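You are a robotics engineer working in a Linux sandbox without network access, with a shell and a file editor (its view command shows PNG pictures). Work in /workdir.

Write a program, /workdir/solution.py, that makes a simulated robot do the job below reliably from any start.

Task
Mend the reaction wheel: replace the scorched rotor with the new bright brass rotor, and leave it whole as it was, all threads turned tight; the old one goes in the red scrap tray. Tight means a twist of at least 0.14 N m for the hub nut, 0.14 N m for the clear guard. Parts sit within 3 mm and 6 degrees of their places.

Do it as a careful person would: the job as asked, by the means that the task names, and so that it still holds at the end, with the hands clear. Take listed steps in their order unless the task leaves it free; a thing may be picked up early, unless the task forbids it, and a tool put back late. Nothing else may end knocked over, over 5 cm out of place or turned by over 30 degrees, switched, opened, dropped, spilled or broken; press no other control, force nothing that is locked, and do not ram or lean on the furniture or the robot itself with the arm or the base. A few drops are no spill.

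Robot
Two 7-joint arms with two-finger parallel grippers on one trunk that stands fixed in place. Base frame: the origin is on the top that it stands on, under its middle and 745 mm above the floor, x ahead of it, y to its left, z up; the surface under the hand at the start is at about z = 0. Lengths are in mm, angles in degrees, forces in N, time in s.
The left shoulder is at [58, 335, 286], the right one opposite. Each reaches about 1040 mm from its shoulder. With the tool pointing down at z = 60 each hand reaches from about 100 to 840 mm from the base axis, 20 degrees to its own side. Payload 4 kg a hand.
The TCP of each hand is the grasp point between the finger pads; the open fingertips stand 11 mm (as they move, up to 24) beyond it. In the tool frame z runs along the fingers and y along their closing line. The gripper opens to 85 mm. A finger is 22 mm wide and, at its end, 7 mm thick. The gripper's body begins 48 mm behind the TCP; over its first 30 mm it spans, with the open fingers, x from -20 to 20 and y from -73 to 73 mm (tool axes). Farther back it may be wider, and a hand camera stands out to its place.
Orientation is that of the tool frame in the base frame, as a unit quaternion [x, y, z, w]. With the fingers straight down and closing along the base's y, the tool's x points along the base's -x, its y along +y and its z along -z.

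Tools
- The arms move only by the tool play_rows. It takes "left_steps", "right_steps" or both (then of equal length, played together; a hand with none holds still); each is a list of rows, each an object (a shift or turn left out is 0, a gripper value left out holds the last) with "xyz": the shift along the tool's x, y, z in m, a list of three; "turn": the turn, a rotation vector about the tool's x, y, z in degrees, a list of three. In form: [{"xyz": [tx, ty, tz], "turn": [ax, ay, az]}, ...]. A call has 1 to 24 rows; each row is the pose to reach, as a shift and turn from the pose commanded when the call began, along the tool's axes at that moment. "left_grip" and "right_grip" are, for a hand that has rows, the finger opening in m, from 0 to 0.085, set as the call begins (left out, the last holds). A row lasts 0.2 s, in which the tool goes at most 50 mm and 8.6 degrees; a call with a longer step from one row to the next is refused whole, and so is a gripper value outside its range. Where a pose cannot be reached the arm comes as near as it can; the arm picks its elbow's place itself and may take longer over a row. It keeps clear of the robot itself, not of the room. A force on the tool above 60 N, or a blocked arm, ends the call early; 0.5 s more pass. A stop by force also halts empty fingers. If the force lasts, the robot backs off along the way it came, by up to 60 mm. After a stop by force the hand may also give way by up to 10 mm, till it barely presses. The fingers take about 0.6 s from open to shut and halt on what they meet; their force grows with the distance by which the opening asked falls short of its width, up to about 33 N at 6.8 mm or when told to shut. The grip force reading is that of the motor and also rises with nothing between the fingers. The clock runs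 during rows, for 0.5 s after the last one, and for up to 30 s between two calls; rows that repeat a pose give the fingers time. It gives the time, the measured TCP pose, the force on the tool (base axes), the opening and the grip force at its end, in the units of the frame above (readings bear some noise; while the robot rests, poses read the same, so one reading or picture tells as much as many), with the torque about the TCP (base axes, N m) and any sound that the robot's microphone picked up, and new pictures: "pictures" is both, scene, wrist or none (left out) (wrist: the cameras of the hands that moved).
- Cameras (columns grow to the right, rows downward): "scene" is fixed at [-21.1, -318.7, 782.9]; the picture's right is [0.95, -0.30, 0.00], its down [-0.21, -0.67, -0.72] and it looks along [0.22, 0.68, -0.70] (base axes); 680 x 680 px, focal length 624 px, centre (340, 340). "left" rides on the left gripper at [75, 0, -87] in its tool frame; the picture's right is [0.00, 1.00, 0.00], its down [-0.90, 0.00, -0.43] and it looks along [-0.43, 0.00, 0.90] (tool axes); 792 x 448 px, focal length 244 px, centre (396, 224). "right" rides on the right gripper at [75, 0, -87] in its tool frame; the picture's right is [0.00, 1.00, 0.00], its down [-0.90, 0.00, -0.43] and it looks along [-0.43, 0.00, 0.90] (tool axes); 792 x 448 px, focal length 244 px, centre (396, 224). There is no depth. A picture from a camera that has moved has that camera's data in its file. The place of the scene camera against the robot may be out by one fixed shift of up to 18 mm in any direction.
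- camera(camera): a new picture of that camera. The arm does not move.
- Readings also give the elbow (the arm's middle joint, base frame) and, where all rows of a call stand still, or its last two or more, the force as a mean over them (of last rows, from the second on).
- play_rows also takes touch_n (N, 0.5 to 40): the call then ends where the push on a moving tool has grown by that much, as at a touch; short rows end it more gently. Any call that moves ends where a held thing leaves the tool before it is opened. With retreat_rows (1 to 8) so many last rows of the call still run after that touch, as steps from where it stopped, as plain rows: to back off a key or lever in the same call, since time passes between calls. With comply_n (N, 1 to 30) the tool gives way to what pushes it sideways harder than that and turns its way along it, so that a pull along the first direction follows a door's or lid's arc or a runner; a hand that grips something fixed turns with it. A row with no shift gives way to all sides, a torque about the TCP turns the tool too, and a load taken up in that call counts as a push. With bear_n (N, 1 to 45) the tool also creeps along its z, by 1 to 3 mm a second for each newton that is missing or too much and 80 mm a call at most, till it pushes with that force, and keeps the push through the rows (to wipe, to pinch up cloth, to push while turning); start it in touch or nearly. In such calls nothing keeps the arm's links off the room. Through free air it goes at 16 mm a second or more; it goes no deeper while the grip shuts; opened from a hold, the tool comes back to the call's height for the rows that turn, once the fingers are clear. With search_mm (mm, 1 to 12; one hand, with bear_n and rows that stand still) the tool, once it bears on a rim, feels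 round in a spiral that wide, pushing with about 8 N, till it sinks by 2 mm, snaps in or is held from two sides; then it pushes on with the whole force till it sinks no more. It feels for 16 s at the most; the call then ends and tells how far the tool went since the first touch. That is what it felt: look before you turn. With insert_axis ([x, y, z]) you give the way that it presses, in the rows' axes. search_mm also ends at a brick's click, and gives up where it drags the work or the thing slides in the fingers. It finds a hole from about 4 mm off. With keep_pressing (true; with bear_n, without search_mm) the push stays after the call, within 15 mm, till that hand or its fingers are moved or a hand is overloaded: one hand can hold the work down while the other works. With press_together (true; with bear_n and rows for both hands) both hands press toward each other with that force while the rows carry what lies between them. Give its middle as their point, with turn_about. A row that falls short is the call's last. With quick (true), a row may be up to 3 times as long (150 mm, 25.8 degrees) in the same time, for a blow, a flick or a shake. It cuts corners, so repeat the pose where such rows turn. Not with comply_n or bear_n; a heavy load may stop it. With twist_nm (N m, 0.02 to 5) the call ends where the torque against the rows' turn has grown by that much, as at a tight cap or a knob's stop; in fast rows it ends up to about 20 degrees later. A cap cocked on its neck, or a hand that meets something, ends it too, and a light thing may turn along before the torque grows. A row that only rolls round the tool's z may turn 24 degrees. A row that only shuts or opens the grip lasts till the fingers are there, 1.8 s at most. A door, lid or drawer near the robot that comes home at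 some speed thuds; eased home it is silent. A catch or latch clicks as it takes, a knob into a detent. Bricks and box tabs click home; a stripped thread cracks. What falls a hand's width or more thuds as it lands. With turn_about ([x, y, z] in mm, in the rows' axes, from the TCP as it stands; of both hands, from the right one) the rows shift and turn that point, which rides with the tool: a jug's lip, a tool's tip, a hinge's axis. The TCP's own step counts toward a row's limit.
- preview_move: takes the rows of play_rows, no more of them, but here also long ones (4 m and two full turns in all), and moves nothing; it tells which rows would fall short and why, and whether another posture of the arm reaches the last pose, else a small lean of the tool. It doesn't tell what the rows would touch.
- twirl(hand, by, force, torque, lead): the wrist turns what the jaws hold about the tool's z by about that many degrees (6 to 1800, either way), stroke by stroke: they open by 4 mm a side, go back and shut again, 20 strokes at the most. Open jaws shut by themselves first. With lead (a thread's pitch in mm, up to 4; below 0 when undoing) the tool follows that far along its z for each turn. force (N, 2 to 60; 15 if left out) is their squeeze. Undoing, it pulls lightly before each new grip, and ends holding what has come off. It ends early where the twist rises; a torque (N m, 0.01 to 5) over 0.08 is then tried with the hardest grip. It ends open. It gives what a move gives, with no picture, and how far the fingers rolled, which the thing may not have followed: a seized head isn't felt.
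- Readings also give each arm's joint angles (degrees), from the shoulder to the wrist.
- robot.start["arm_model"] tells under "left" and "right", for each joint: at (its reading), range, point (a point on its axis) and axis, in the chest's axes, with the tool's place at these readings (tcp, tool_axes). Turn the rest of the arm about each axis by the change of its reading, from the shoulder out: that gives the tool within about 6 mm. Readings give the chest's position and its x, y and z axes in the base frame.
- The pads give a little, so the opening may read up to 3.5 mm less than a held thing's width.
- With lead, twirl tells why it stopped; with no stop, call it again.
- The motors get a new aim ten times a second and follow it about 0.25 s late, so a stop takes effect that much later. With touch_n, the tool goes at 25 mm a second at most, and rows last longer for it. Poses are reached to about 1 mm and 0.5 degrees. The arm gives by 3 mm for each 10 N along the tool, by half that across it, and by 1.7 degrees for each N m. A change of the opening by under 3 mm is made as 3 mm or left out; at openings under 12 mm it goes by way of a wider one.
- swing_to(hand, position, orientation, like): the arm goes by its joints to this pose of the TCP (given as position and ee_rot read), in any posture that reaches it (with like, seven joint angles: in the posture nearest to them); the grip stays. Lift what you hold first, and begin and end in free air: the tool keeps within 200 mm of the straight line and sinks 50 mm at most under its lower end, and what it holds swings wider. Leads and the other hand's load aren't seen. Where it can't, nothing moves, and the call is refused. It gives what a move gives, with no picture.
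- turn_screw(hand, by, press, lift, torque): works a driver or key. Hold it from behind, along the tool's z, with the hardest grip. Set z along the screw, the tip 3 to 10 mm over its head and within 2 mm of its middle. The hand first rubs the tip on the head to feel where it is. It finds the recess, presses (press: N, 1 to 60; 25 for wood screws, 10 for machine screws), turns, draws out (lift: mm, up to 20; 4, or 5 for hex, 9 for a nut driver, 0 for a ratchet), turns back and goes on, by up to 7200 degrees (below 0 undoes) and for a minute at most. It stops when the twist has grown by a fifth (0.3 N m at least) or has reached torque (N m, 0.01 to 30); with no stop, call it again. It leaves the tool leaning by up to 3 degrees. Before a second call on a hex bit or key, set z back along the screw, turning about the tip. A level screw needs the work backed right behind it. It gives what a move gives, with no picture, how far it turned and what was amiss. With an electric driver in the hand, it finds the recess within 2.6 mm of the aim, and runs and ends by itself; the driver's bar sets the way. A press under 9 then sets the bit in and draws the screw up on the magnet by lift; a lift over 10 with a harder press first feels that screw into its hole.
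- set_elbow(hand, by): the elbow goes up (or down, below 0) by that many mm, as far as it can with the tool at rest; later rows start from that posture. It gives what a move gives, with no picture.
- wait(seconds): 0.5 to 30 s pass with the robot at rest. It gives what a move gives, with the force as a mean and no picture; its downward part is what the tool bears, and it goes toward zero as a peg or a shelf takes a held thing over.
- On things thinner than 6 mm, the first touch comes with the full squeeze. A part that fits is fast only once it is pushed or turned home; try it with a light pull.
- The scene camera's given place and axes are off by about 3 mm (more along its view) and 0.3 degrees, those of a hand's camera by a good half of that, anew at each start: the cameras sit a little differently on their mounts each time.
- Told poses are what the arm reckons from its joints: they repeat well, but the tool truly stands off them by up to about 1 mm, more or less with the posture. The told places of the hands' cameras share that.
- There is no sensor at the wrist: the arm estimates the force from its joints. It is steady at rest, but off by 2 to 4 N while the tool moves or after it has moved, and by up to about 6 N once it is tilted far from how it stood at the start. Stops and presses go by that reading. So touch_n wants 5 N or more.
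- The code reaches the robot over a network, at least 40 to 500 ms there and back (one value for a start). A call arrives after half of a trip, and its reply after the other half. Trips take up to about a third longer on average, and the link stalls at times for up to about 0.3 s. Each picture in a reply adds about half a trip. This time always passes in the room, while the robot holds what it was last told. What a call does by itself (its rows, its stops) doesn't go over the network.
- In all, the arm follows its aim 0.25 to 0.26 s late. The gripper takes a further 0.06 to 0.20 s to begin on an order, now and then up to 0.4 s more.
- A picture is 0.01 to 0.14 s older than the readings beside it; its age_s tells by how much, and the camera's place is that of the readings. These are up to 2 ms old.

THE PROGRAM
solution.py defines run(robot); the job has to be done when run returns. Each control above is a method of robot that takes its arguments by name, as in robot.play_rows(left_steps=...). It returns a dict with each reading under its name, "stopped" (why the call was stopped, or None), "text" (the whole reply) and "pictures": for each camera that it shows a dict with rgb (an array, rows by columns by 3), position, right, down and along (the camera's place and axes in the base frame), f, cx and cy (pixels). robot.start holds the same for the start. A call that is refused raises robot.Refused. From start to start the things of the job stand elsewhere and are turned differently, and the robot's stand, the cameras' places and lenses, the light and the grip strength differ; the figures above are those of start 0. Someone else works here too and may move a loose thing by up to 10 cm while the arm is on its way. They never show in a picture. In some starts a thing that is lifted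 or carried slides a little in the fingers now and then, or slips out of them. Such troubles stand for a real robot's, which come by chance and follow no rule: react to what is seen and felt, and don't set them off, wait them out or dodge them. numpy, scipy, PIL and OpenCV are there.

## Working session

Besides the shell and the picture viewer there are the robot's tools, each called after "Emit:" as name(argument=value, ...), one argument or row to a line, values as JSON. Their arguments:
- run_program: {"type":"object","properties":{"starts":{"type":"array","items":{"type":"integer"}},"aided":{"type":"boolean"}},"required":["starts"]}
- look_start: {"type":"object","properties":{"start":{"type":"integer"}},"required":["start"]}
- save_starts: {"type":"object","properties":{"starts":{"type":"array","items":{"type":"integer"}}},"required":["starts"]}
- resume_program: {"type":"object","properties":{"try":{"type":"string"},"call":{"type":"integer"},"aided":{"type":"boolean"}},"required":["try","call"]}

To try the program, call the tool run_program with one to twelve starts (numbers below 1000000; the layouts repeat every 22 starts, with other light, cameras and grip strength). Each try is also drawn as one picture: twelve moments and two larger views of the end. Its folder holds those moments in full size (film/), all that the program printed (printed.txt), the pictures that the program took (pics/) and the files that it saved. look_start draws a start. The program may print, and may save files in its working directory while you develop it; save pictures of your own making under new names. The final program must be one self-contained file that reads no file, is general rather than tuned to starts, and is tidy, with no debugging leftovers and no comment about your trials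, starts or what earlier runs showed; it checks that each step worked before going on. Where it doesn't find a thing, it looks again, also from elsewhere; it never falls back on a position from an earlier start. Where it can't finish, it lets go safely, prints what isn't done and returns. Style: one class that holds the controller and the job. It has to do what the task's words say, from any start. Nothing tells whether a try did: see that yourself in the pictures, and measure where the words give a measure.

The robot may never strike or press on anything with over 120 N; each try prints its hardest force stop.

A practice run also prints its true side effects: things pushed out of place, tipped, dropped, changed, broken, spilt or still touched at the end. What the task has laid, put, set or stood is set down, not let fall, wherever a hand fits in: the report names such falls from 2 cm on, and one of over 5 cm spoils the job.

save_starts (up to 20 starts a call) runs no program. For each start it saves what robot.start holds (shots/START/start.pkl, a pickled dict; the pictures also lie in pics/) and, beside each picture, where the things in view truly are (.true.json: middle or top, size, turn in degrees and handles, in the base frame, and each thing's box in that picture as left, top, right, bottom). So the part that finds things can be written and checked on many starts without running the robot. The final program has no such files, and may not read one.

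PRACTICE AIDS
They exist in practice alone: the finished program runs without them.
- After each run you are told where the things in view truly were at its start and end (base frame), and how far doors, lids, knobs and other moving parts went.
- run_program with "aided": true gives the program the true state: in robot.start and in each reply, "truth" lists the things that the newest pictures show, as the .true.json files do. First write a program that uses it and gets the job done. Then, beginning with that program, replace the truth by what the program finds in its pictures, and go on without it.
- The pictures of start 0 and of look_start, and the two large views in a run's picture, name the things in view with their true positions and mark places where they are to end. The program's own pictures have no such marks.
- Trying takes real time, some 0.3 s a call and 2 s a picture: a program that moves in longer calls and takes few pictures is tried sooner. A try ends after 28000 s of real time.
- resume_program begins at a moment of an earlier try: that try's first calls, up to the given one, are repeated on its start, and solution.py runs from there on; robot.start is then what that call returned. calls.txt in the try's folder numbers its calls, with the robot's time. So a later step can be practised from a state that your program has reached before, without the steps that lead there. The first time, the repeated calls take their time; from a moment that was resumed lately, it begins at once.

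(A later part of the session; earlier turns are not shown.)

```bash
cd /workdir/dev; sed -n 160,205p p_1motion.py; echo ------; cat p_2vision.py
```

```text
    def support(self, xy):
        """The height of what a loose part would lie on at this place."""
        x, y = local(xy, self.wheel)
        if max(abs(x), abs(y)) < 60:
            return max([PLATE_TOP] + [top for radius, top in self.solids() if np.hypot(x, y) < radius])
        x, y = local(xy, self.tray)
        return TRAY_FLOOR if abs(x) < 63 and abs(y) < 48 else 0

    def off_leaflet(self, points):
        z = points[..., 2]
        if self.leaflet is None:
            return np.full(z.shape, 999.0)
        x, y = local(points, self.leaflet)
        face = np.stack([-y, z], -1) @ unit(LEAFLET_LEAN)
        return self.outside(abs(x) - LEAFLET_HALF, np.maximum(face, y - LEAFLET_FOOT), z - LEAFLET_RISE) - 12

    def in_front(self, places):
        """Whether places lie on the front part of the table, away from the wall behind the leaflet."""
        depth = 0 if self.leaflet is None else local(places, self.leaflet)[1]
        return (self.bare(places[..., :2]) > 0) & (depth < LEAFLET_FOOT)

    def off_things(self, points, skip=()):
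        """The distance from points to the things on the table, but for those to skip."""
        z = points[..., 2]
        gaps = [self.off_leaflet(points)]
        if self.tray is not None and "tray" not in skip:
            x, y = local(points, self.tray)
            gaps.append(self.outside(abs(self.outside(abs(x) - 63, abs(y) - 48)) - 3, z - 30))
        if self.wheel is not None and "wheel" not in skip:
            x, y = local(points, self.wheel)
            gaps.append(self.outside(abs(x) - 60, abs(y) - 60, z - PLATE_TOP - 2))
            gaps += [self.outside(np.hypot(x, y) - radius, z - top) for radius, top in self.solids()]
        for name, foot in self.loose.items():
            if name not in skip and name != self.held:
                out = np.linalg.norm(points[..., :2] - foot[:2], axis=-1)
                gaps.append(self.outside(out - PARTS[name].radius, z - foot[2] - PARTS[name].height))
        return np.min(gaps, axis=0)

    def clearance(self, hand, polar, opening, load=None, skip=()):
        """For each polar pose: the least gap around the arm and its load, and the tilt that the pose needs."""
        places, turns, tilt = self.tool_poses(hand, polar)
        balls = self.hand_balls(opening)
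        if load:
            part = PARTS[load]
            foot = self.fingertip(part.width) + part.tip
------

    # ---------------------------------------------------------------- pictures

    def snap(self):
        """A new view from the working hand's camera, with what the hand and its load hide blanked out."""
        return self.view(self.hand, self.robot.camera(camera=self.hand)["pictures"][self.hand])

    def view(self, hand, picture):
        axes = np.stack([picture[axis] for axis in ("right", "down", "along")], 1)
        view = View(hand, np.array(picture["position"], float), axes, picture["f"],
                    np.array([picture["cx"], picture["cy"]]) - 0.5, np.log(picture["rgb"].astype(np.float32) + 12))
        opening = self.now[f"{hand}_gripper_width"]
        finger = (SHUT_FINGER + (OPEN_FINGER - SHUT_FINGER) * opening / 85) * view.f
        outlines = [view.centre + finger, view.centre + finger * [-1, 1]]
        if self.held:
            part, (at, turn) = PARTS[self.held], self.measured(hand)
            rim = [(*(part.radius + 3) * unit(angle), self.fingertip(opening) + part.tip + z)
                   for angle in range(0, 360, 20) for z in (2, -part.height)]
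            outlines.append(cv2.convexHull(np.float32(self.project(view, at + turn.apply(rim)))))
        for outline in outlines:
            cv2.fillPoly(view.logs, [np.int32(outline)], (np.nan,) * 3)
        return view

    def project(self, view, points, mount=None):
        """The pixels of points in a view, allowing for how the camera sits on its mount."""
        mount = self.mount[view.hand] if mount is None else mount
        axes = view.axes @ Rotation.from_rotvec(mount[3:], degrees=True).as_matrix()
        kind = np.asarray(points).dtype.type
        rays = (points - kind(view.position + view.axes @ mount[:3])) @ kind(axes)
        return kind(view.centre) + kind(view.f) * rays[..., :2] / np.maximum(rays[..., 2:], 1)

    def sample(self, view, image, points):
        """The values of a view's image at points of the room; NaN where they aren't seen."""
        pixels = np.float32(self.project(view, points)).reshape(len(points), -1, 2)
        values = cv2.remap(image, pixels, None, cv2.INTER_LINEAR, borderValue=(np.nan,) * 4)
        return values.reshape(points.shape[:-1] + image.shape[2:])

    @staticmethod
    def shade(view, tint, blur=1.5):
        """One mix of a view's log colours as a grey image, blurred by about so many mm on the table."""
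        return cv2.GaussianBlur(view.logs @ np.float32(TINTS[tint]), (0, 0), blur * view.f / view.position[2])

    @staticmethod
    def grid(middle, reach, step, height=0.0):
        """A square of points on a level plane."""
        line = np.arange(-round(reach / step), round(reach / step) + 1) * step
        x, y = np.meshgrid(middle[0] + line, middle[1] + line, indexing="ij")
        return np.float32(np.stack([x, y, np.full_like(x, height, float)], -1))

    @staticmethod
    def peaks(scores, apart, count):
        """The indices of the highest scores that lie some cells apart."""
        scores = np.float32(np.nan_to_num(scores, nan=-9))
        tops = np.argwhere(scores >= cv2.dilate(scores, np.ones((2 * apart + 1,) * 2, np.uint8)))
        return [tuple(top) for top in tops[np.argsort(-scores[tuple(tops.T)])[:count]]]

    # ---------------------------------------------------------------- finders

    def blobs(self, views, blob, middle, reach, count=6):
        """Round things that stand out from what is around them, as (score, xy), the best first."""
        cells = self.grid(middle, reach, np.clip((blob.outside - blob.inside) / 3, 2 if reach < 200 else 3.5, 6))
        around = np.float32(np.c_[unit(np.arange(0, 360, 22.5)), np.zeros(16)])
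        scores = 0
        for view in views:
            image = self.shade(view, blob.tint)
            facing = (view.position - cells) @ around.T > blob.outside
            edges = cells[:, :, None] + blob.outside * around
            edges[..., 2] = np.where(facing, blob.foot, blob.top)
            contrast = (self.sample(view, image, cells[:, :, None] + blob.inside * around + [0, 0, blob.top])
                        - self.sample(view, image, edges))
            ranked = np.sort(np.nan_to_num(np.clip(contrast, -0.2, 1), nan=-0.2), axis=-1)
            scores = scores + np.maximum(ranked[..., 3:9].mean(-1), 0)
        scores = cv2.GaussianBlur(np.float32(scores), (0, 0), 1)
        return [(scores[top], np.float64(cells[top][:2])) for top in self.peaks(scores, 6, count)]

    def matches(self, looks, stencil, guess, reach, step, turns, count=1):
        """The places (x, y, turn) at which a stencil of (x, y, z, value) fits the images, as (score, place)."""
        cells = self.grid(guess, reach, step)
        scores = np.zeros((len(turns), *cells.shape[:2]))
        for score, turn in zip(scores, turns):
            points = cells[:, :, None] + np.float32(Rotation.from_euler("z", turn, degrees=True).apply(stencil[:, :3]))
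            for view, image in looks:
                values = self.sample(view, image, points)
                seen = np.float32(np.isfinite(values))
                values, share = np.nan_to_num(values), np.maximum(seen.sum(-1, keepdims=True), 1)
                values = (values - values.sum(-1, keepdims=True) / share) * seen
                wanted = (np.float32(stencil[:, 3]) - (seen @ np.float32(stencil[:, 3:])) / share) * seen
                spread = ((values ** 2).sum(-1) + 0.01 * len(stencil)) * ((wanted ** 2).sum(-1) + 1e-3)
                score += np.maximum((values * wanted).sum(-1) / np.sqrt(spread), 0) ** 3 * seen.mean(-1)
        best = scores.max(0)
        return [(best[top], np.array([*cells[top][:2], turns[scores[:, top[0], top[1]].argmax()]], float))
                for top in self.peaks(best, 4, count)]

    def refined(self, looks, stencil, place, reach, swing):
        """The best fit of a stencil near a place, as (score, place), found in ever finer steps."""
        while True:
            score, place = self.matches(looks, stencil, place, reach, reach / 4, place[2] + np.linspace(-1, 1, 7) * swing)[0]
            if reach < 3:
                return score, place
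            reach, swing = reach / 2.5, swing / 2.5

    def find_wheel(self, views, middle, reach):
        """The wheel, known by its blue plate with a screw in each corner and a round middle, as (score, place)."""
        stencil = np.unique([(x * a, y * b, z, value) for u, v, z, value in WHEEL_EIGHTH for x, y in ((u, v), (v, u))
                             for a in (-1, 1) for b in (-1, 1)], axis=0)
        looks = [(view, 3 * self.shade(view, "yellow", 1)) for view in views]
        rough = self.matches(looks, stencil, middle, reach, 8, np.arange(0, 90, 15), count=12)
        places = [place for _, place in rough if all(np.linalg.norm(place[:2] - foot[:2]) > 45 for foot in self.loose.values())]
        return max((self.refined(looks, stencil, place, 8, 10) for place in places[:4]), key=lambda fit: fit[0])

    def find_tray(self, views, middle, reach):
        """The red tray, as (score, place)."""
        stencil = []
        for inset, value in ((10, 1), (4, 1), (-4, 0), (-10, 0)):
            for share in np.linspace(-0.85, 0.85, 5):
                for side, (z, taper) in itertools.product((-1, 1), ((30, 0), (3, 2))):
                    stencil += [(side * (65 - taper - inset), share * 50, z, value),
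                                (share * 65, side * (50 - taper - inset), z, value)]
        stencil = np.array(stencil)
        looks = [(view, np.minimum(self.shade(view, "red"), 0.6)) for view in views]
        areas = [(middle, reach)] if reach < 200 else [(xy, 30) for _, xy in self.blobs(views, TRAY, middle, reach, 3)]
        found = [self.matches(looks, stencil, *area, 6, np.arange(0, 180, 12))[0] for area in areas]
        return self.refined(looks, stencil, max(found, key=lambda fit: fit[0])[1], 6, 8)

    def find_leaflet(self, views, middle, reach):
        """The leaflet, known by its drawing of the wheel from above and the other dark drawings, as (score, place)."""
        eye = [(4, 0, 0), (-4, 0, 0)] + [(*26 * unit(a), 1) for a in range(0, 360, 60)] + [(*(46 + a % 90 / 4) * unit(a), 0) for a in range(0, 360, 45)]
        face = eye + [(*radius * unit(a), value) for radius, value in ((9, 0), (19, 1), (33, 1), (43, 0))
                      for a in range(0, 360, 45)]
        for share, side, (out, value) in itertools.product((-40, -15, 15, 40), (-1, 1), ((47, 0), (57, 1))):
            face += [(side * out, share, value), (share, side * out, value)]
        for u, v, radius in LEAFLET_MARKS:
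            face += [(*(u, v) + out * unit(a), value) for out, value in ((radius - 5, 0), (radius + 7, 1))
                     for a in range(0, 360, 60)]
        lean = np.radians(LEAFLET_LEAN)
        stencil = np.array([(u, v * np.sin(lean), (v + LEAFLET_EYE[1]) * np.cos(lean), value) for u, v, value in face])
        looks = [(view, self.shade(view, "light", 2)) for view in views]
        rough = self.matches(looks, stencil[:len(eye)], middle, reach, 7, np.arange(0, 360, 20), count=20)
        found = [self.matches(looks, stencil, place, 9, 3, place[2] + np.arange(-36, 37, 3))[0] for _, place in rough]
        score, place = self.refined(looks, stencil, max(found, key=lambda fit: fit[0])[1], 4, 3)
        place[:2] -= LEAFLET_EYE[0] * unit(place[2]) + LEAFLET_EYE[1] * np.sin(lean) * unit(place[2] + 90)
        return score, place

    # ---------------------------------------------------------------- fine measures

    def screw_fits(self, view, middle, reach, step):
        """A grid on the plate's level, and how much the view looks like a screw's head at each cell."""
        out = np.hypot(*np.moveaxis(self.grid((0, 0), 6, step)[..., :2], -1, 0))
        head = cv2.GaussianBlur(np.float32(np.select([out < 1.7, out < 4], [0, 1], 0.3)), (0, 0), 0.6 / step)
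        cells, rim = self.grid(middle, reach + 6, step, SCREW_TOP), len(head) // 2
        patch = self.sample(view, np.exp(view.logs).mean(-1), cells)
        seen = cv2.blur(np.float32(np.isfinite(patch)), head.shape)[rim:-rim, rim:-rim] > 0.85
        if seen.any():
            patch = np.nan_to_num(patch, nan=np.nanmedian(patch))
            seen = seen * cv2.matchTemplate(patch, head, cv2.TM_CCOEFF_NORMED)
        return cells[rim:-rim, rim:-rim], seen

    def screws(self, view, place):
        """The plate's screws that a close view shows, as (bearing on the plate, pixel)."""
        found = []
        for angle in range(45, 360, 90):
            cells, fits = self.screw_fits(view, place[:2] + SCREW_RADIUS * unit(place[2] + angle), 4, 0.2)
            if fits.max() > 0.62:
                found.append((angle, self.project(view, cells[np.unravel_index(fits.argmax(), fits.shape)])))
        return found

    def spot_wheel(self, view, place):
        """The place of a wheel that was turned (two screws must show) or moved (three), in a close view, or None."""
        cells, fits = self.screw_fits(view, place, 190, 0.5)
        dots = np.array([cells[top][:2] for top in self.peaks(fits, 8, 12) if fits[top] > 0.62], float)
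        found = []
        for one, other in itertools.permutations(dots, 2):
            for apart, aside, turn in ((100, 50, 0), (2 * SCREW_RADIUS, 0, 45)):
                if abs(np.linalg.norm(other - one) - apart) < 2.5:
                    along = bearing(other - one)
                    middle = (one + other) / 2 + aside * unit(along + 90)
                    corners = middle + SCREW_RADIUS * unit(along + turn + np.arange(45, 360, 90))
                    count = np.sum(np.linalg.norm(corners[:, None] - dots, axis=-1).min(1) < 3)
                    if count > 2 or np.linalg.norm(middle - place[:2]) < 15:
                        found.append((count, [*middle, place[2] + wrap(along + turn - place[2], 90)]))
        return np.array(max(found)[1]) if found else None

    def fit_wheel(self, views, place, calibrate=False):
        """The wheel's place from its screws in close views, or None; several views also give the camera's mount."""
        if place is None:
            return None
        seen = [(view, angle, pixel) for view in views for angle, pixel in self.screws(view, place)]
        known = self.mount[views[0].hand]
        leeway = np.array([2, 2, 2, 0.25, 0.25, 0.25]) * (1 if calibrate else 1e-3)

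        def misfits(values):
            return np.concatenate([(self.project(view, [*values[:2] + SCREW_RADIUS * unit(values[2] + angle), SCREW_TOP],
                                                 known + values[3:] * leeway) - pixel) / 0.3
                                   for view, angle, pixel in seen] + [values[3:]])

        while len(seen) >= 2 * len(views):
            fit = least_squares(misfits, np.r_[place, np.zeros(6)], loss="soft_l1", f_scale=2)
            errors = np.linalg.norm(fit.fun[:-6].reshape(-1, 2), axis=1)
            if errors.max() < 4:
                self.mount[views[0].hand] = known + fit.x[3:] * leeway * calibrate
                return fit.x[:3]
            seen.pop(errors.argmax())
        return None

    def outline(self, view, rim, foot):
        """The foot of a round part from its outline in a close view, and the share of the outline that fits."""
        radius, low, high = rim
        around, offsets = unit(np.arange(0, 360, 5)), np.arange(-4, 4.01, 0.1)
        middle, share = np.array(foot[:2], float), 0
        for _ in range(3):
            heights = foot[2] + np.where(around @ (view.position[:2] - middle) > radius, low, high)
            points = np.dstack([middle + around[:, None] * (radius + offsets)[:, None], heights[:, None] + 0 * offsets])
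            colours = cv2.GaussianBlur(self.sample(view, np.exp(view.logs / 2), points), (9, 3), 3, sigmaY=3)
            slopes = np.linalg.norm(np.gradient(colours, axis=1), axis=-1)
            good = np.isfinite(slopes).all(1)
            if good.sum() < 30:
                return foot, 0
            edges, normals = offsets[slopes[good].argmax(1)], np.c_[around, np.ones(len(around))][good]
            fit = least_squares(lambda values: np.r_[normals @ values - edges, values[2]], np.zeros(3),
                                loss="cauchy", f_scale=0.3)
            middle = middle + fit.x[:2]
            share = np.mean(abs(fit.fun[:-1]) < 0.6) * (abs(fit.x[2]) < 1.5)
        return np.array([*middle, foot[2]]), share

    def unevenness(self, view, cells):
        """How fast the colour changes at each cell of a grid on the table; NaN where it isn't seen."""
        step = cells[1, 0, 0] - cells[0, 0, 0]
        flat = self.sample(view, cv2.GaussianBlur(view.logs, (0, 0), max(0.8, 1.5 * view.f / view.position[2])), cells)
        return np.hypot(*(np.linalg.norm(slope, axis=-1) for slope in np.gradient(flat, step, axis=(0, 1))))

    def vacant(self, view, middle, radius):
        """Whether a view shows no thing and no edge on this round patch of the table."""
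        cells = self.grid(middle, radius, 3)
        inside = np.linalg.norm(cells[..., :2] - middle[:2], axis=-1) < radius
        return np.mean(self.unevenness(view, cells)[inside] > 0.05) < 0.01

    def table_map(self, views):
        """A grid on the table, and for each cell how far the bare top reaches around it; -1 beyond the table's edges."""
        cells = self.grid(self.wheel, 700, 4)
        top, inside = np.zeros((2, *cells.shape[:2]), np.uint8)
        corners = np.array([self.wheel[:2], *(shoulder[:2] for shoulder in self.shoulder.values())])
        sure = cv2.fillConvexPoly(inside.copy(), np.int32((corners - cells[0, 0, :2])[:, ::-1] / 4), 1) > 0
        sure |= abs(np.linalg.norm(cells[..., :2] - self.wheel[:2], axis=-1) - 120) < 20
        for view in views:
            even = cv2.erode(np.uint8(self.unevenness(view, cells) < 0.02), np.ones((3, 3), np.uint8))
            labels = cv2.connectedComponents(even, connectivity=4)[1]
            shares = np.bincount(labels[sure], minlength=2)[1:] / sure.sum()
            if shares.max() > 0.15:
                top |= labels == shares.argmax() + 1
        room = 4 * cv2.distanceTransform(top, cv2.DIST_L2, 5) + 2
        cv2.fillConvexPoly(inside, cv2.convexHull(cv2.findNonZero(np.uint8(room > 30) | sure)), 1)
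        return cells, np.where(top | inside, room, -1)
```

```bash
cd /workdir/dev; cat p_3look.py
```

```text
    # ---------------------------------------------------------------- looking around

    def overview(self):
        """Views of the whole table from both hands' cameras."""
        views = []
        for hand in (self.far, self.near):
            self.use(hand)
            if hand == self.near and self.wheel is None:
                views.append(self.snap())
            if self.travel(self.lookout(hand), opening=85):
                views.append(self.snap())
        self.rest()
        return views + [self.snap()]

    def survey(self):
        """Look over the table and find the things of the job."""
        for hand in (self.near, self.far):
            self.hand = hand
            self.shift(self.raised(HIGH - self.pose[hand].at[2]), 40)
        views = self.overview()
        others = self.other_lookouts()
        while not self.recognise(views, sure=bool(others)) and others:
            for hand, pose in others[:2]:
                self.use(hand)
                if self.travel(pose):
                    views.append(self.snap())
            others = others[2:]
        for name, place in (("wheel", self.wheel), ("tray", self.tray), (NEW, self.loose.get(NEW))):
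            if place is None:
                raise Trouble(f"the {name} is nowhere to be seen")
        self.table = self.table_map(views)

    def other_lookouts(self):
        """More poses from which to look over the table, as (hand, pose)."""
        side = np.sign(self.shoulder[self.near][1])
        return [(hand, Pose(np.array([x, y * side, HIGH]), heading * side, 0))
                for hand, x, y, heading in ((self.near, 270, 545, 45), (self.near, 330, 60, 0),
                                            (self.far, 330, -60, 0), (self.far, 230, -250, 50))]

    def recognise(self, views, sure):
        """Take from views of the whole table what they show. Returns whether that is everything."""
        least = 0.4 if sure else 0.15
        score, place = self.blobs(views, BLOBS[NEW], TABLE_MIDDLE, TABLE_REACH)[0]
        self.loose = {NEW: np.r_[place, 0]} if score > least + 0.2 else {}
        score, place = self.find_wheel(views, TABLE_MIDDLE, TABLE_REACH)
        self.wheel = place if score > least else None
        score, place = self.find_tray(views, TABLE_MIDDLE, TABLE_REACH)
        self.tray = place if score > least else None
        if self.wheel is None:
            return False
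        score, place = self.find_leaflet(views, self.wheel, 560)
        self.leaflet = place if score > 0.3 else None
        return bool(self.loose) and self.tray is not None and self.leaflet is not None

    def hovers(self, hand, point, pose, rises):
        """Clear poses that bring the camera over a point, so far higher than this pose; those most like it first."""
        choices = np.array(list(itertools.product(rises, (0, 45, -45, 90, -90), (1, 1.4, 0.5, 0.5 if self.held else 0))))
        goals = [Pose(np.array([*point[:2] - back * CAMERA_OFFSET * unit(pose.heading + turn), pose.at[2] + rise]),
                      pose.heading + turn, pose.lean if self.held or not turn else 0) for rise, turn, back in choices]
        polar = np.array([self.polar(hand, goal) for goal in goals])
        gaps, tilt = self.clearance(hand, polar, PARTS[self.held].width if self.held else 85, self.held)
        costs = abs(choices - [0, 0, 1]) @ [1 if self.held else 0.4, 0.4, 50] + 3 * np.clip(14 - gaps, 0, None) + 2 * abs(tilt)
        if self.held:
            costs += 100 * (self.bare(np.array([goal.at[:2] for goal in goals])) < 0)
        return [goals[k] for k in np.argsort(costs) if gaps[k] > 3 and abs(tilt[k]) < 16 and abs(polar[k, 3]) < 160][:6]

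    def hover(self, point, pose, rises=(60, 100, 160)):
        """Bring the camera over a point. Returns whether there was a way."""
        return any(self.travel(goal, opening=None if self.held else 85) for goal in self.hovers(self.hand, point, pose, rises))

    def take_stand(self):
        """Choose the hand and its headings for the work on the wheel, and go over it. Returns whether a hand can."""
        ranges = {hand: self.stroke_ranges(hand) for hand in HANDS}
        for hand in sorted((hand for hand in HANDS if ranges[hand]), key=lambda hand: -ranges[hand][0][0]):
            self.use(hand)
            for _, low, high in ranges[hand][:30]:
                above = Pose(np.array([*self.wheel[:2], OVER_WHEEL]), (low + high) / 2, 0)
                if self.travel(above, opening=85) and all(
                        self.reachable([self.polar(hand, pose) for pose in (above, above._replace(heading=end),
                                                                            self.wheel_pose("disc", 0, end))])
                        for end in (low, high)):
                    self.main, self.span = hand, (low, high)
                    return True
        return False

    def measure_wheel(self):
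        """Measure the wheel from three sides, and with it how the hand's camera sits on its mount; None if it fails."""
        views = []
        for heading in (np.mean(self.span), self.span[1], self.span[0]):
            self.shift(self.pose[self.hand]._replace(heading=heading))
            views.append(self.snap())
        places = (self.spot_wheel(view, self.wheel) for view in views)
        return self.fit_wheel(views, next((place for place in places if place is not None), None), calibrate=True)

    def plan_work(self):
        """Find out from near by where the wheel stands, and which hand works on it."""
        for _ in range(4):
            place = self.measure_wheel() if self.take_stand() else None
            if place is None:
                self.wheel = self.find_wheel(self.overview(), TABLE_MIDDLE, TABLE_REACH)[1]
                continue
            self.planned = np.linalg.norm(place[:2] - self.wheel[:2]) < 15
            self.wheel = place
            if self.planned:
                self.plan_relay()
                return
        raise Trouble("the wheel can't be made out from near by")

    def see_wheel(self):
        """Measure the wheel anew from where the hand is. Returns whether its screws were seen."""
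        view = self.snap()
        place = self.fit_wheel([view], self.wheel)
        if place is None:
            place = self.fit_wheel([view], self.spot_wheel(view, self.wheel))
        if place is not None:
            self.wheel = place
        return place is not None

    def sight_wheel(self, height, heading):
        """Go over the wheel and measure it. If it was moved, the work on it has to be planned anew."""
        self.use(self.main)
        old = self.wheel
        if not self.travel(Pose(np.array([*old[:2], height]), heading, 0), opening=None if self.held else 85):
            self.planned = False
            raise Trouble("there is no clear way to the wheel")
        if not self.see_wheel() or np.linalg.norm(self.wheel[:2] - old[:2]) > 15:
            self.planned = False
            raise Trouble("the wheel isn't where it was")

    def see_part(self, name, middle, heights):
        """The foot of a part that lies at one of these heights, in a new view from here, or None."""
        view, blob, feet = self.snap(), BLOBS[name], []
        for height in heights:
            tint = "not red" if height == TRAY_FLOOR else blob.tint
            found = self.blobs([view], blob._replace(tint=tint, foot=blob.foot + height, top=blob.top + height), middle, 140, 3)
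            feet += [np.r_[xy, height] for score, xy in found if score > 0.08 and self.support(xy) == height]
        others = [foot for other, foot in self.loose.items() if other != name]
        fits = [self.outline(view, rim, foot) for foot in feet for rim in RIMS[name]
                if all(np.linalg.norm(foot[:2] - other[:2]) > 15 for other in others)]
        foot, share = max(fits, key=lambda fit: fit[1], default=(None, 0))
        return foot if share > 0.6 else None

    def sight_part(self, name, pose):
        """Look at a loose part from close above. Returns whether it lies where it was thought to."""
        old = self.loose[name]
        foot = self.see_part(name, old, [old[2]]) if self.hover(old, pose) else None
        if foot is None:
            self.seek(name)
        else:
            self.loose[name] = foot
        return name in self.loose and np.linalg.norm(self.loose[name] - old) < 12

    def look_down(self, point, turn):
        """Bring either hand's camera high over a point, turned so far from its arm's direction."""
        for hand in sorted(HANDS, key=lambda hand: hand != self.hand):
            pose = Pose(np.array([*point[:2], 0]), bearing(point[:2] - self.shoulder[hand][:2]) + turn, 0)
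            if self.hovers(hand, point, pose, (150, 220)):
                self.use(hand)
                if self.hover(point, pose, (150, 220)):
                    return True
        return False

    def guesses(self, name):
        """Places at which a lost part may be: where it was last, then wherever the whole table shows its like."""
        yield self.loose[name]
        found = self.blobs(self.overview(), BLOBS[name], self.loose[name], 420, count=12)
        yield from [xy for _, xy in found if self.in_front(xy)][:4]

    def seek(self, name):
        """Find a part that isn't where it was: it lies loose somewhere, or has gone onto the shaft."""
        heights = sorted({0, TRAY_FLOOR, PLATE_TOP, *(top for _, top in self.solids())})
        by_shaft = np.linalg.norm(self.loose[name][:2] - self.wheel[:2]) < 30
        for guess in self.guesses(name):
            for turn in (0, 70, -70):
                foot = self.see_part(name, guess, heights) if self.look_down(guess, turn) else None
                if foot is not None and not (PARTS[name].thread and np.linalg.norm(foot[:2] - self.wheel[:2]) < 4):
                    self.loose[name] = foot
                    return
                if (by_shaft or foot is not None) and self.feel_on_shaft(name):
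                    return
                by_shaft = False
        raise Trouble(f"the {name} is nowhere to be seen")

    def sight_tray(self, pose):
        """Look at the tray from above. Returns False if it has been moved.

        If the hand's load is in the way of the look, the tray's floor is found by touch.
        """
        old, score = self.tray, 0
        if self.hover(old, pose, (40, 70) if self.held else (100, 150, 220)):
            score, place = self.find_tray([self.snap()], old, 130)
        if score < 0.08:
            if self.held:
                return True
            score, place = self.find_tray(self.overview(), old, 400)
            if score < 0.12:
                raise Trouble("the tray is nowhere to be seen")
        self.tray = place
        return np.linalg.norm(place[:2] - old[:2]) < 12 and abs(wrap(place[2] - old[2], 180)) < 8
```

```bash
cd /workdir/dev; cat p_4skills.py p_5job.py
```

```text
    # ---------------------------------------------------------------- taking and setting down

    def lower(self, pose, force=6):
        """Go down to a pose by feel. Returns how far over it the hand touched something, or None if it didn't."""
        stop = self.shift(pose, 2.5, touch_n=force, free=False)
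        return None if stop is None else self.pose[self.hand].at[2] - pose.at[2]

    def clasp(self, name):
        """Shut the fingers on a part, and check by their width that they have it."""
        self.idle_force = self.reading("wrist_force")[2]
        if not -4 < self.grip(0) - PARTS[name].width < 2:
            self.grip(PARTS[name].width + 14)
            raise Trouble(f"the fingers didn't get the {name}")

    def take(self, name, foot, heading, lean=0):
        """Come down on a part whose foot is at this place, and grip it."""
        part = PARTS[name]
        pose = self.grasp_pose(name, foot, heading, lean)
        above = self.raised(part.height - part.tip + 8, pose)
        if not self.travel(self.raised(15, above), then=pose, opening=part.width + 14):
            self.shun(pose)
            raise Trouble(f"there is no clear way to the {name}")
        self.settle(above)
        if (self.lower(pose, 8) or 0) > 2:
            self.shift(self.raised(30))
            self.shun(pose)
            raise Trouble(f"the fingers came down on something at the {name}")
        self.settle(pose)
        self.clasp(name)

    def hold(self, name, foot):
        """Note that the fingers now carry a part that stood at this place."""
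        pose = self.pose[self.hand]
        slip = self.grasp_pose(name, foot, pose.heading, pose.lean).at - self.measured(self.hand)[0]
        self.held, self.offset = name, float(slip[:2] @ unit(pose.heading))

    def draw_back(self, name, spare=14):
        """Open the fingers and draw them up clear of a part."""
        part, self.held = PARTS[name], None
        self.grip(part.width + spare)
        self.shift(self.raised(part.height - part.tip + 20), 10)

    def set_down(self, foot, heading, lean, rise=OVER_TABLE, spare=14):
        """Stand the held part on a level surface at this place. Returns whether the surface was found."""
        name = self.held
        pose = self.grasp_pose(name, foot, heading, lean)
        if not self.travel(self.raised(rise, pose), then=pose):
            self.shun(pose)
            return False
        self.settle(self.raised(20, pose))
        touch = self.lower(self.raised(-6, pose))
        if touch is None or touch > 6 + 10:
            self.shift(self.raised(rise + 10, pose))
            self.shun(pose)
            return False
        self.shunned /= 2
        self.loose[name] = foot + [*(self.measured(self.hand)[0] - pose.at)[:2], 0]
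        self.draw_back(name, spare)
        return True

    def free_spots(self, name, users):
        """Bare places on the table at which each (hand, lean) can hold a part, as (foot, pose of the first), the best first."""
        cells, room = (np.float64(field[::4, ::4]) for field in self.table)
        front = self.in_front(cells.reshape(-1, 3))
        cells, room = cells.reshape(-1, 3)[front], room.ravel()[front]
        taken = self.barred + ([] if name in (OLD, NEW) or self.relay is None else [self.relay])
        gaps = np.min([room, self.off_things(cells + [0, 0, 2], (name,)), self.off_robot(self.hand, cells + [0, 0, 2])]
                      + [np.linalg.norm(cells[:, :2] - xy[:2], axis=1) - 30 for xy in taken], axis=0) - PARTS[name].radius
        costs = 2 * np.clip((85 if name == "guard" else 55) - gaps, 0, None)
        for end in (self.pose[self.hand].at, self.tray if name == OLD else self.wheel):
            carry = np.linspace(cells, [*end[:2], 0], 8)
            width = np.minimum(self.off_leaflet(carry), self.off_robot(self.hand, carry + [0, 0, 100])).min(0)
            costs += np.linalg.norm(carry[-1] - cells, axis=1) / 6 + 2 * np.clip(50 - width, 0, None)
        for hand, _ in users:
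            reach = np.linalg.norm(cells[:, :2] - self.shoulder[hand][:2], axis=1)
            costs += np.clip(290 - reach, 0, None) + np.clip(reach - 640, 0, None)
        tried, spots = [], []
        for k in np.argsort(costs):
            if gaps[k] > 8 and len(tried) < 100 and len(spots) < 10 and all(np.linalg.norm(cells[k] - cell) > 20 for cell in tried):
                tried.append(cells[k])
                grasps = [self.grasps(hand, name, cells[k], (lean,)) for hand, lean in users]
                if all(grasps):
                    spots.append((costs[k] + 6 * sum(found[0][0] for found in grasps), k, grasps[0][0][1]))
        return [(cells[k], pose) for _, k, pose in sorted(spots)]

    def plan_relay(self):
        """Keep a spot free on which the hands can pass a rotor on, if the working hand doesn't reach the tray or the new one."""
        errands = [(OLD, np.r_[self.tray[:2], TRAY_FLOOR])] + ([(NEW, self.loose[NEW])] if NEW in self.loose else [])
        self.relay = None
        if not all(self.grasps(self.main, name, foot, (0,)) for name, foot in errands):
            self.relay = next((foot for foot, _ in self.free_spots(OLD, [(hand, 0) for hand in HANDS])), None)

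    def park(self, *takers):
        """Set the held part down on a bare spot from which each (hand, lean) can take it again."""
        name, lean = self.held, self.pose[self.hand].lean
        for foot, pose in self.free_spots(name, [(self.hand, lean), *takers])[:6]:
            if (self.hover(foot, pose, (OVER_TABLE, 50, 90)) and self.vacant(self.snap(), foot, PARTS[name].radius + 8)
                    and self.set_down(foot, pose.heading, lean)):
                return
            self.barred.append(foot)
        raise Trouble(f"there is no free spot for the {name}")

    def fetch(self, name, hand, lean=0):
        """Get a loose part into this hand at this lean; one that lies out of that reach is first moved.

        Returns False if the part turns out to be on the shaft.
        """
        for _ in range(8):
            if name not in self.loose:
                return False
            options = [(cost + 100 * ((taker, pose.lean) != (hand, lean)) + 5 * (taker != hand), taker, pose)
                       for taker in HANDS for cost, pose in self.grasps(taker, name, self.loose[name])]
            if not options:
                raise Trouble(f"no hand can get at the {name}")
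            _, taker, pose = min(options, key=lambda option: option[0])
            self.use(taker)
            if self.sight_part(name, pose):
                self.use(taker)
                self.take(name, self.loose[name], pose.heading, pose.lean)
                self.hold(name, self.loose.pop(name))
                self.shift(self.raised(OVER_TABLE), 8)
                if (taker, pose.lean) == (hand, lean):
                    return True
                self.park((hand, lean))
        raise Trouble(f"the {name} can't be fetched")

    # ---------------------------------------------------------------- threads

    def regrip(self, name, heading):
        """Roll the open fingers to a heading, and grip a threaded part anew."""
        self.mind_elbow()
        self.settle(self.wheel_pose(name, self.rise[name], heading), roll_step=19)
        self.clasp(name)

    def roll(self, name, by, press=0, **limits):
        """Turn the gripped part along its thread, undoing for a positive angle. Returns why it stopped, or None.

        The wheel stands loose on the table: the hand presses it down, by so many mm, to keep it from turning along.
        """
        part = PARTS[name]
        pose = self.pose[self.hand] = self.raised(-press)
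        goal = self.raised(part.pitch * by / 360 + (0 if press else 0.4), pose._replace(heading=pose.heading + by))
        stop = self.shift(goal, roll_step=11 if abs(by) > 40 else abs(by) / 7, free=False, **limits)
        turned = by / 2 + wrap(self.pose[self.hand].heading - pose.heading - by / 2)
        self.rise[name] = float(np.clip(self.rise[name] + part.pitch * turned / 360, 0, part.thread))
        return stop

    def let_go(self, name):
        """Open the fingers. Returns the tightening twist that the part held against them."""
        twist = self.reading("wrist_torque")[2]
        self.grip(PARTS[name].width + 14)
        return twist - self.reading("wrist_torque")[2]

    def comes_along(self):
        """Pull lightly at what the fingers grip. Returns whether it follows without the wheel; if not, the hand goes back."""
        pose = self.raised(self.reading("position")[2] - self.pose[self.hand].at[2])
        loads = []
        for by in (3, 6):
            self.shift(self.raised(by, pose), 2, free=False)
            loads.append(self.idle_force - self.reading("wrist_force")[2])
            if self.reading("position")[2] < pose.at[2] + by - 1.5 or np.mean(loads) > HEAVY:
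                self.shift(pose, 2, free=False)
                return False
        return True

    def unscrew(self, name):
        """Undo the gripped part, stroke by stroke, till it is free in the fingers."""
        part, (low, high) = PARTS[name], self.span
        self.tight.discard(name)
        if self.rise[name] == part.thread and self.comes_along():
            return
        stiff = True
        for stroke in range(12 + int(360 * part.thread / part.pitch / (high - low))):
            if stroke:
                self.regrip(name, low)
            before = self.rise[name]
            self.roll(name, *((38, PRESS) if stiff else (high - low, 0)))
            if self.rise[name] == part.thread and self.comes_along():
                return
            was_stiff, stiff = stiff, self.let_go(name) < -TIGHT / 1.5
            if was_stiff and stiff:
                self.rise[name] = before
        raise Trouble(f"the {name} doesn't come off")

    def start_thread(self, name):
        """Set the held part on its thread."""
        self.bring_over_shaft(name, self.span[1])
        touch = self.lower(self.wheel_pose(name, PARTS[name].thread - 7, self.span[1]))
        if touch is None or touch > 7 + 10:
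            raise Trouble(f"the {name} didn't meet its thread")
        self.mounted(name)

    def tighten(self, name):
        """Turn the gripped part home: in long strokes along its thread, then in short ones till it holds the twist.

        The twist is judged after short moves alone, since the arm's own friction blurs it after long ones.
        """
        part, (low, high) = PARTS[name], self.span
        if self.rise[name] == part.thread:
            self.roll(name, low - high, PRESS / 2)
            if self.comes_along():
                self.unmounted(name)
                raise Trouble(f"the {name} didn't catch its thread")
        self.let_go(name)
        twists = []
        for stroke in range(24 + int(360 * part.thread / part.pitch / (high - low))):
            by = np.clip((360 * self.rise[name] / part.pitch - 40) // 30 * 30, 23, high - low)
            heading = self.pose[self.hand].heading
            self.regrip(name, heading if heading - by - 6 > low else high)
            stop = self.roll(name, -by, PRESS, twist_nm=TWIST_LIMIT)
            if stop:
                self.roll(name, -STRAIN[name], PRESS)
            twist = self.let_go(name)
            twists.append(twist if stop or by < 40 else 0)
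            if sum(twist for twist in twists[-4:] if twist > TIGHT) > 2 * TIGHT:
                break
        else:
            raise Trouble(f"the {name} doesn't get tight")
        if self.rise[name] > 1.2 * part.pitch:
            self.take_off(name)
            raise Trouble(f"the {name} jammed on its thread")
        self.tight.add(name)
        self.rise[name] = 0.0
        self.draw_back(name)

    # ---------------------------------------------------------------- the shaft

    def mounted(self, name):
        """Note that a part is now on the wheel; a threaded one stands at the start of its thread."""
        self.held = None
        self.loose.pop(name, None)
        self.stack.append(name)
        if PARTS[name].thread:
            self.rise[name] = PARTS[name].thread

    def unmounted(self, name):
        """Note that the topmost part of the wheel is now free in the fingers."""
        self.stack.remove(name)
        self.hold(name, np.array([*self.wheel[:2], 0]))

    def take_mounted(self, name, heading):
        """Grip the topmost part of the wheel."""
        self.sight_wheel(OVER_WHEEL, heading)
        self.take(name, np.array([*self.wheel[:2], PARTS[name].seat + self.rise.get(name, 0)]), heading)

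    def feel_on_shaft(self, name):
        """Grip where a lost part would sit on the wheel. Returns whether it is there."""
        last = self.loose[name]
        self.mounted(name)
        try:
            self.take_mounted(name, np.mean(self.span))
        except Trouble:
            self.stack.remove(name)
            self.loose[name] = last
        self.draw_back(name)
        return name in self.stack

    def square_to_plate(self, heading):
        """The working heading near this one at which two of the plate's screws lie in front of the camera."""
        low, high = self.span
        heading = min(max(heading, low + 44), high - 44)
        return float(np.clip(heading + wrap(self.wheel[2] - heading, 90), low, high))

    def bring_over_shaft(self, name, heading):
        """Bring the held part onto the wheel's axis, a little over the start of its thread or the shaft's end."""
        part = PARTS[name]
        self.sight_wheel(self.wheel_pose(name, OVER_SHAFT - part.seat, heading).at[2], self.square_to_plate(heading))
        self.settle(self.wheel_pose(name, part.thread + 13 if part.thread else OVER_SHAFT - part.seat, heading), 10)

    def feel_for_hole(self):
        """Bear on the shaft's end and feel round till the held part slips over it."""
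        at, turn = self.aim[self.hand]
        self.play(np.array([at, at]), Rotation.concatenate([turn, turn]), free=False, bear_n=10, search_mm=3)
        self.aim[self.hand] = self.measured(self.hand)
        self.resync()

    def slide_on(self, name):
        """Put the held part on the shaft, and let it down to its seat."""
        heading = self.square_to_plate(np.mean(self.span))
        self.bring_over_shaft(name, heading)
        seated = self.wheel_pose(name, 0, heading)
        self.lower(self.raised(-7, seated))
        if self.reading("position")[2] > seated.at[2] + 10:
            self.feel_for_hole()
        if not -6 < self.reading("position")[2] - seated.at[2] < 10:
            raise Trouble(f"the {name} doesn't go on the shaft")
        self.mounted(name)
        self.draw_back(name)

    def lift_off(self, name):
        """Draw the held part up till it is clear of the shaft."""
        rise = self.wheel_pose(name, OVER_SHAFT - PARTS[name].seat, 0).at[2] - self.pose[self.hand].at[2]
        self.shift(self.raised(max(rise, 0)), max(rise / 12, 2.5), free=False)

    def take_off(self, name):
        """Take the topmost part off the wheel."""
        self.take_mounted(name, self.span[0] if PARTS[name].thread else np.mean(self.span))
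        if PARTS[name].thread:
            self.unscrew(name)
        self.unmounted(name)
        self.lift_off(name)

    # ---------------------------------------------------------------- the job

    def scrapped(self):
        return OLD in self.loose and self.loose[OLD][2] == TRAY_FLOOR

    def scrap(self):
        """Lay the old rotor in the middle of the tray."""
        for _ in range(5):
            foot = np.array([*self.tray[:2], TRAY_FLOOR])
            options = [(cost + 8 * ((hand, pose.lean) != (self.hand, self.pose[self.hand].lean)), hand, pose)
                       for hand in HANDS for cost, pose in self.grasps(hand, OLD, foot, spare=8)]
            if not options:
                raise Trouble("no hand can get into the tray")
            _, hand, pose = min(options, key=lambda option: option[0])
            if self.held and (hand, pose.lean) != (self.hand, self.pose[self.hand].lean):
                self.park((hand, pose.lean))
            if not self.held and not self.fetch(OLD, hand, pose.lean):
                return
            if self.sight_tray(pose) and self.set_down(np.array([*self.tray[:2], TRAY_FLOOR]), pose.heading, pose.lean, 36, 8):
                self.sight_tray(pose)
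                self.sight_part(OLD, pose)
                return
        raise Trouble(f"the {OLD} can't be laid in the tray")

    def left_to_do(self):
        """What isn't done yet, in the order of the work."""
        items = [] if self.scrapped() else [f"the {OLD} isn't in the tray"]
        for name in (NEW, "disc", "nut", "guard"):
            if name not in self.stack or OLD in self.stack:
                items.append(f"the {name} isn't mounted")
            elif PARTS[name].thread and name not in self.tight:
                items.append(f"the {name} isn't tight")
        return items

    def step(self):
        """Do the next step that the wheel's state calls for."""
        top = self.stack[-1] if self.stack else None
        if self.table is None:
            self.survey()
        elif not self.planned:
            self.plan_work()
        elif top == OLD:
            self.take_off(top)
            self.scrap()
        elif OLD in self.stack:
            self.take_off(top)
            self.park()
        elif not self.scrapped():
            self.scrap()
        elif top in self.rise and top not in self.tight:
            self.take_mounted(top, self.span[1])
            self.tighten(top)
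        else:
            self.mount_next()

    def mount_next(self):
        """Fetch the part that comes next on the wheel, and fit it."""
        name = (NEW, "disc", "nut", "guard")[len(self.stack)]
        if not self.fetch(name, self.main):
            return
        if PARTS[name].thread:
            self.start_thread(name)
            self.tighten(name)
        else:
            self.slide_on(name)

    def recover(self, trouble):
        """Get the hand free and clear after a step that went wrong."""
        name, at = self.held, self.pose[self.hand].at
        if isinstance(trouble, Dropped):
            self.shift(self.raised(40))
            self.seek(trouble.name)
        elif name:
            if np.linalg.norm(at[:2] - self.wheel[:2]) < 20:
                self.lift_off(name)
            self.park()
        else:
            self.shift(self.raised(max(OVER_WHEEL - at[2], 0)), 10)

    def leave(self):
        """Let a part that is still held down onto whatever is under it, and take the hand away."""
        name, pose = self.held, self.pose[self.hand]
        if name:
            self.held = None
            self.lower(self.raised(self.grasp_pose(name, np.zeros(3), 0, pose.lean).at[2] - 5 - pose.at[2]))
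            self.draw_back(name)
        try:
            self.rest()
        except (Trouble, self.robot.Refused) as trouble:
            print("Setback:", trouble)

    def mend(self):
        """Work till nothing is left to do, or the setbacks are too many."""
        trouble, setbacks = None, 0
        while (trouble or self.left_to_do()) and setbacks < 14:
            try:
                if trouble:
                    self.recover(trouble)
                else:
                    self.step()
                trouble = None
            except (Trouble, self.robot.Refused) as setback:
                print("Setback:", setback)
                trouble, setbacks = setback, setbacks + 1
        self.leave()
        print("Not done: " + "; ".join(self.left_to_do()) if self.left_to_do() else "The wheel is mended.")


def run(robot):
    Mender(robot).mend()
```

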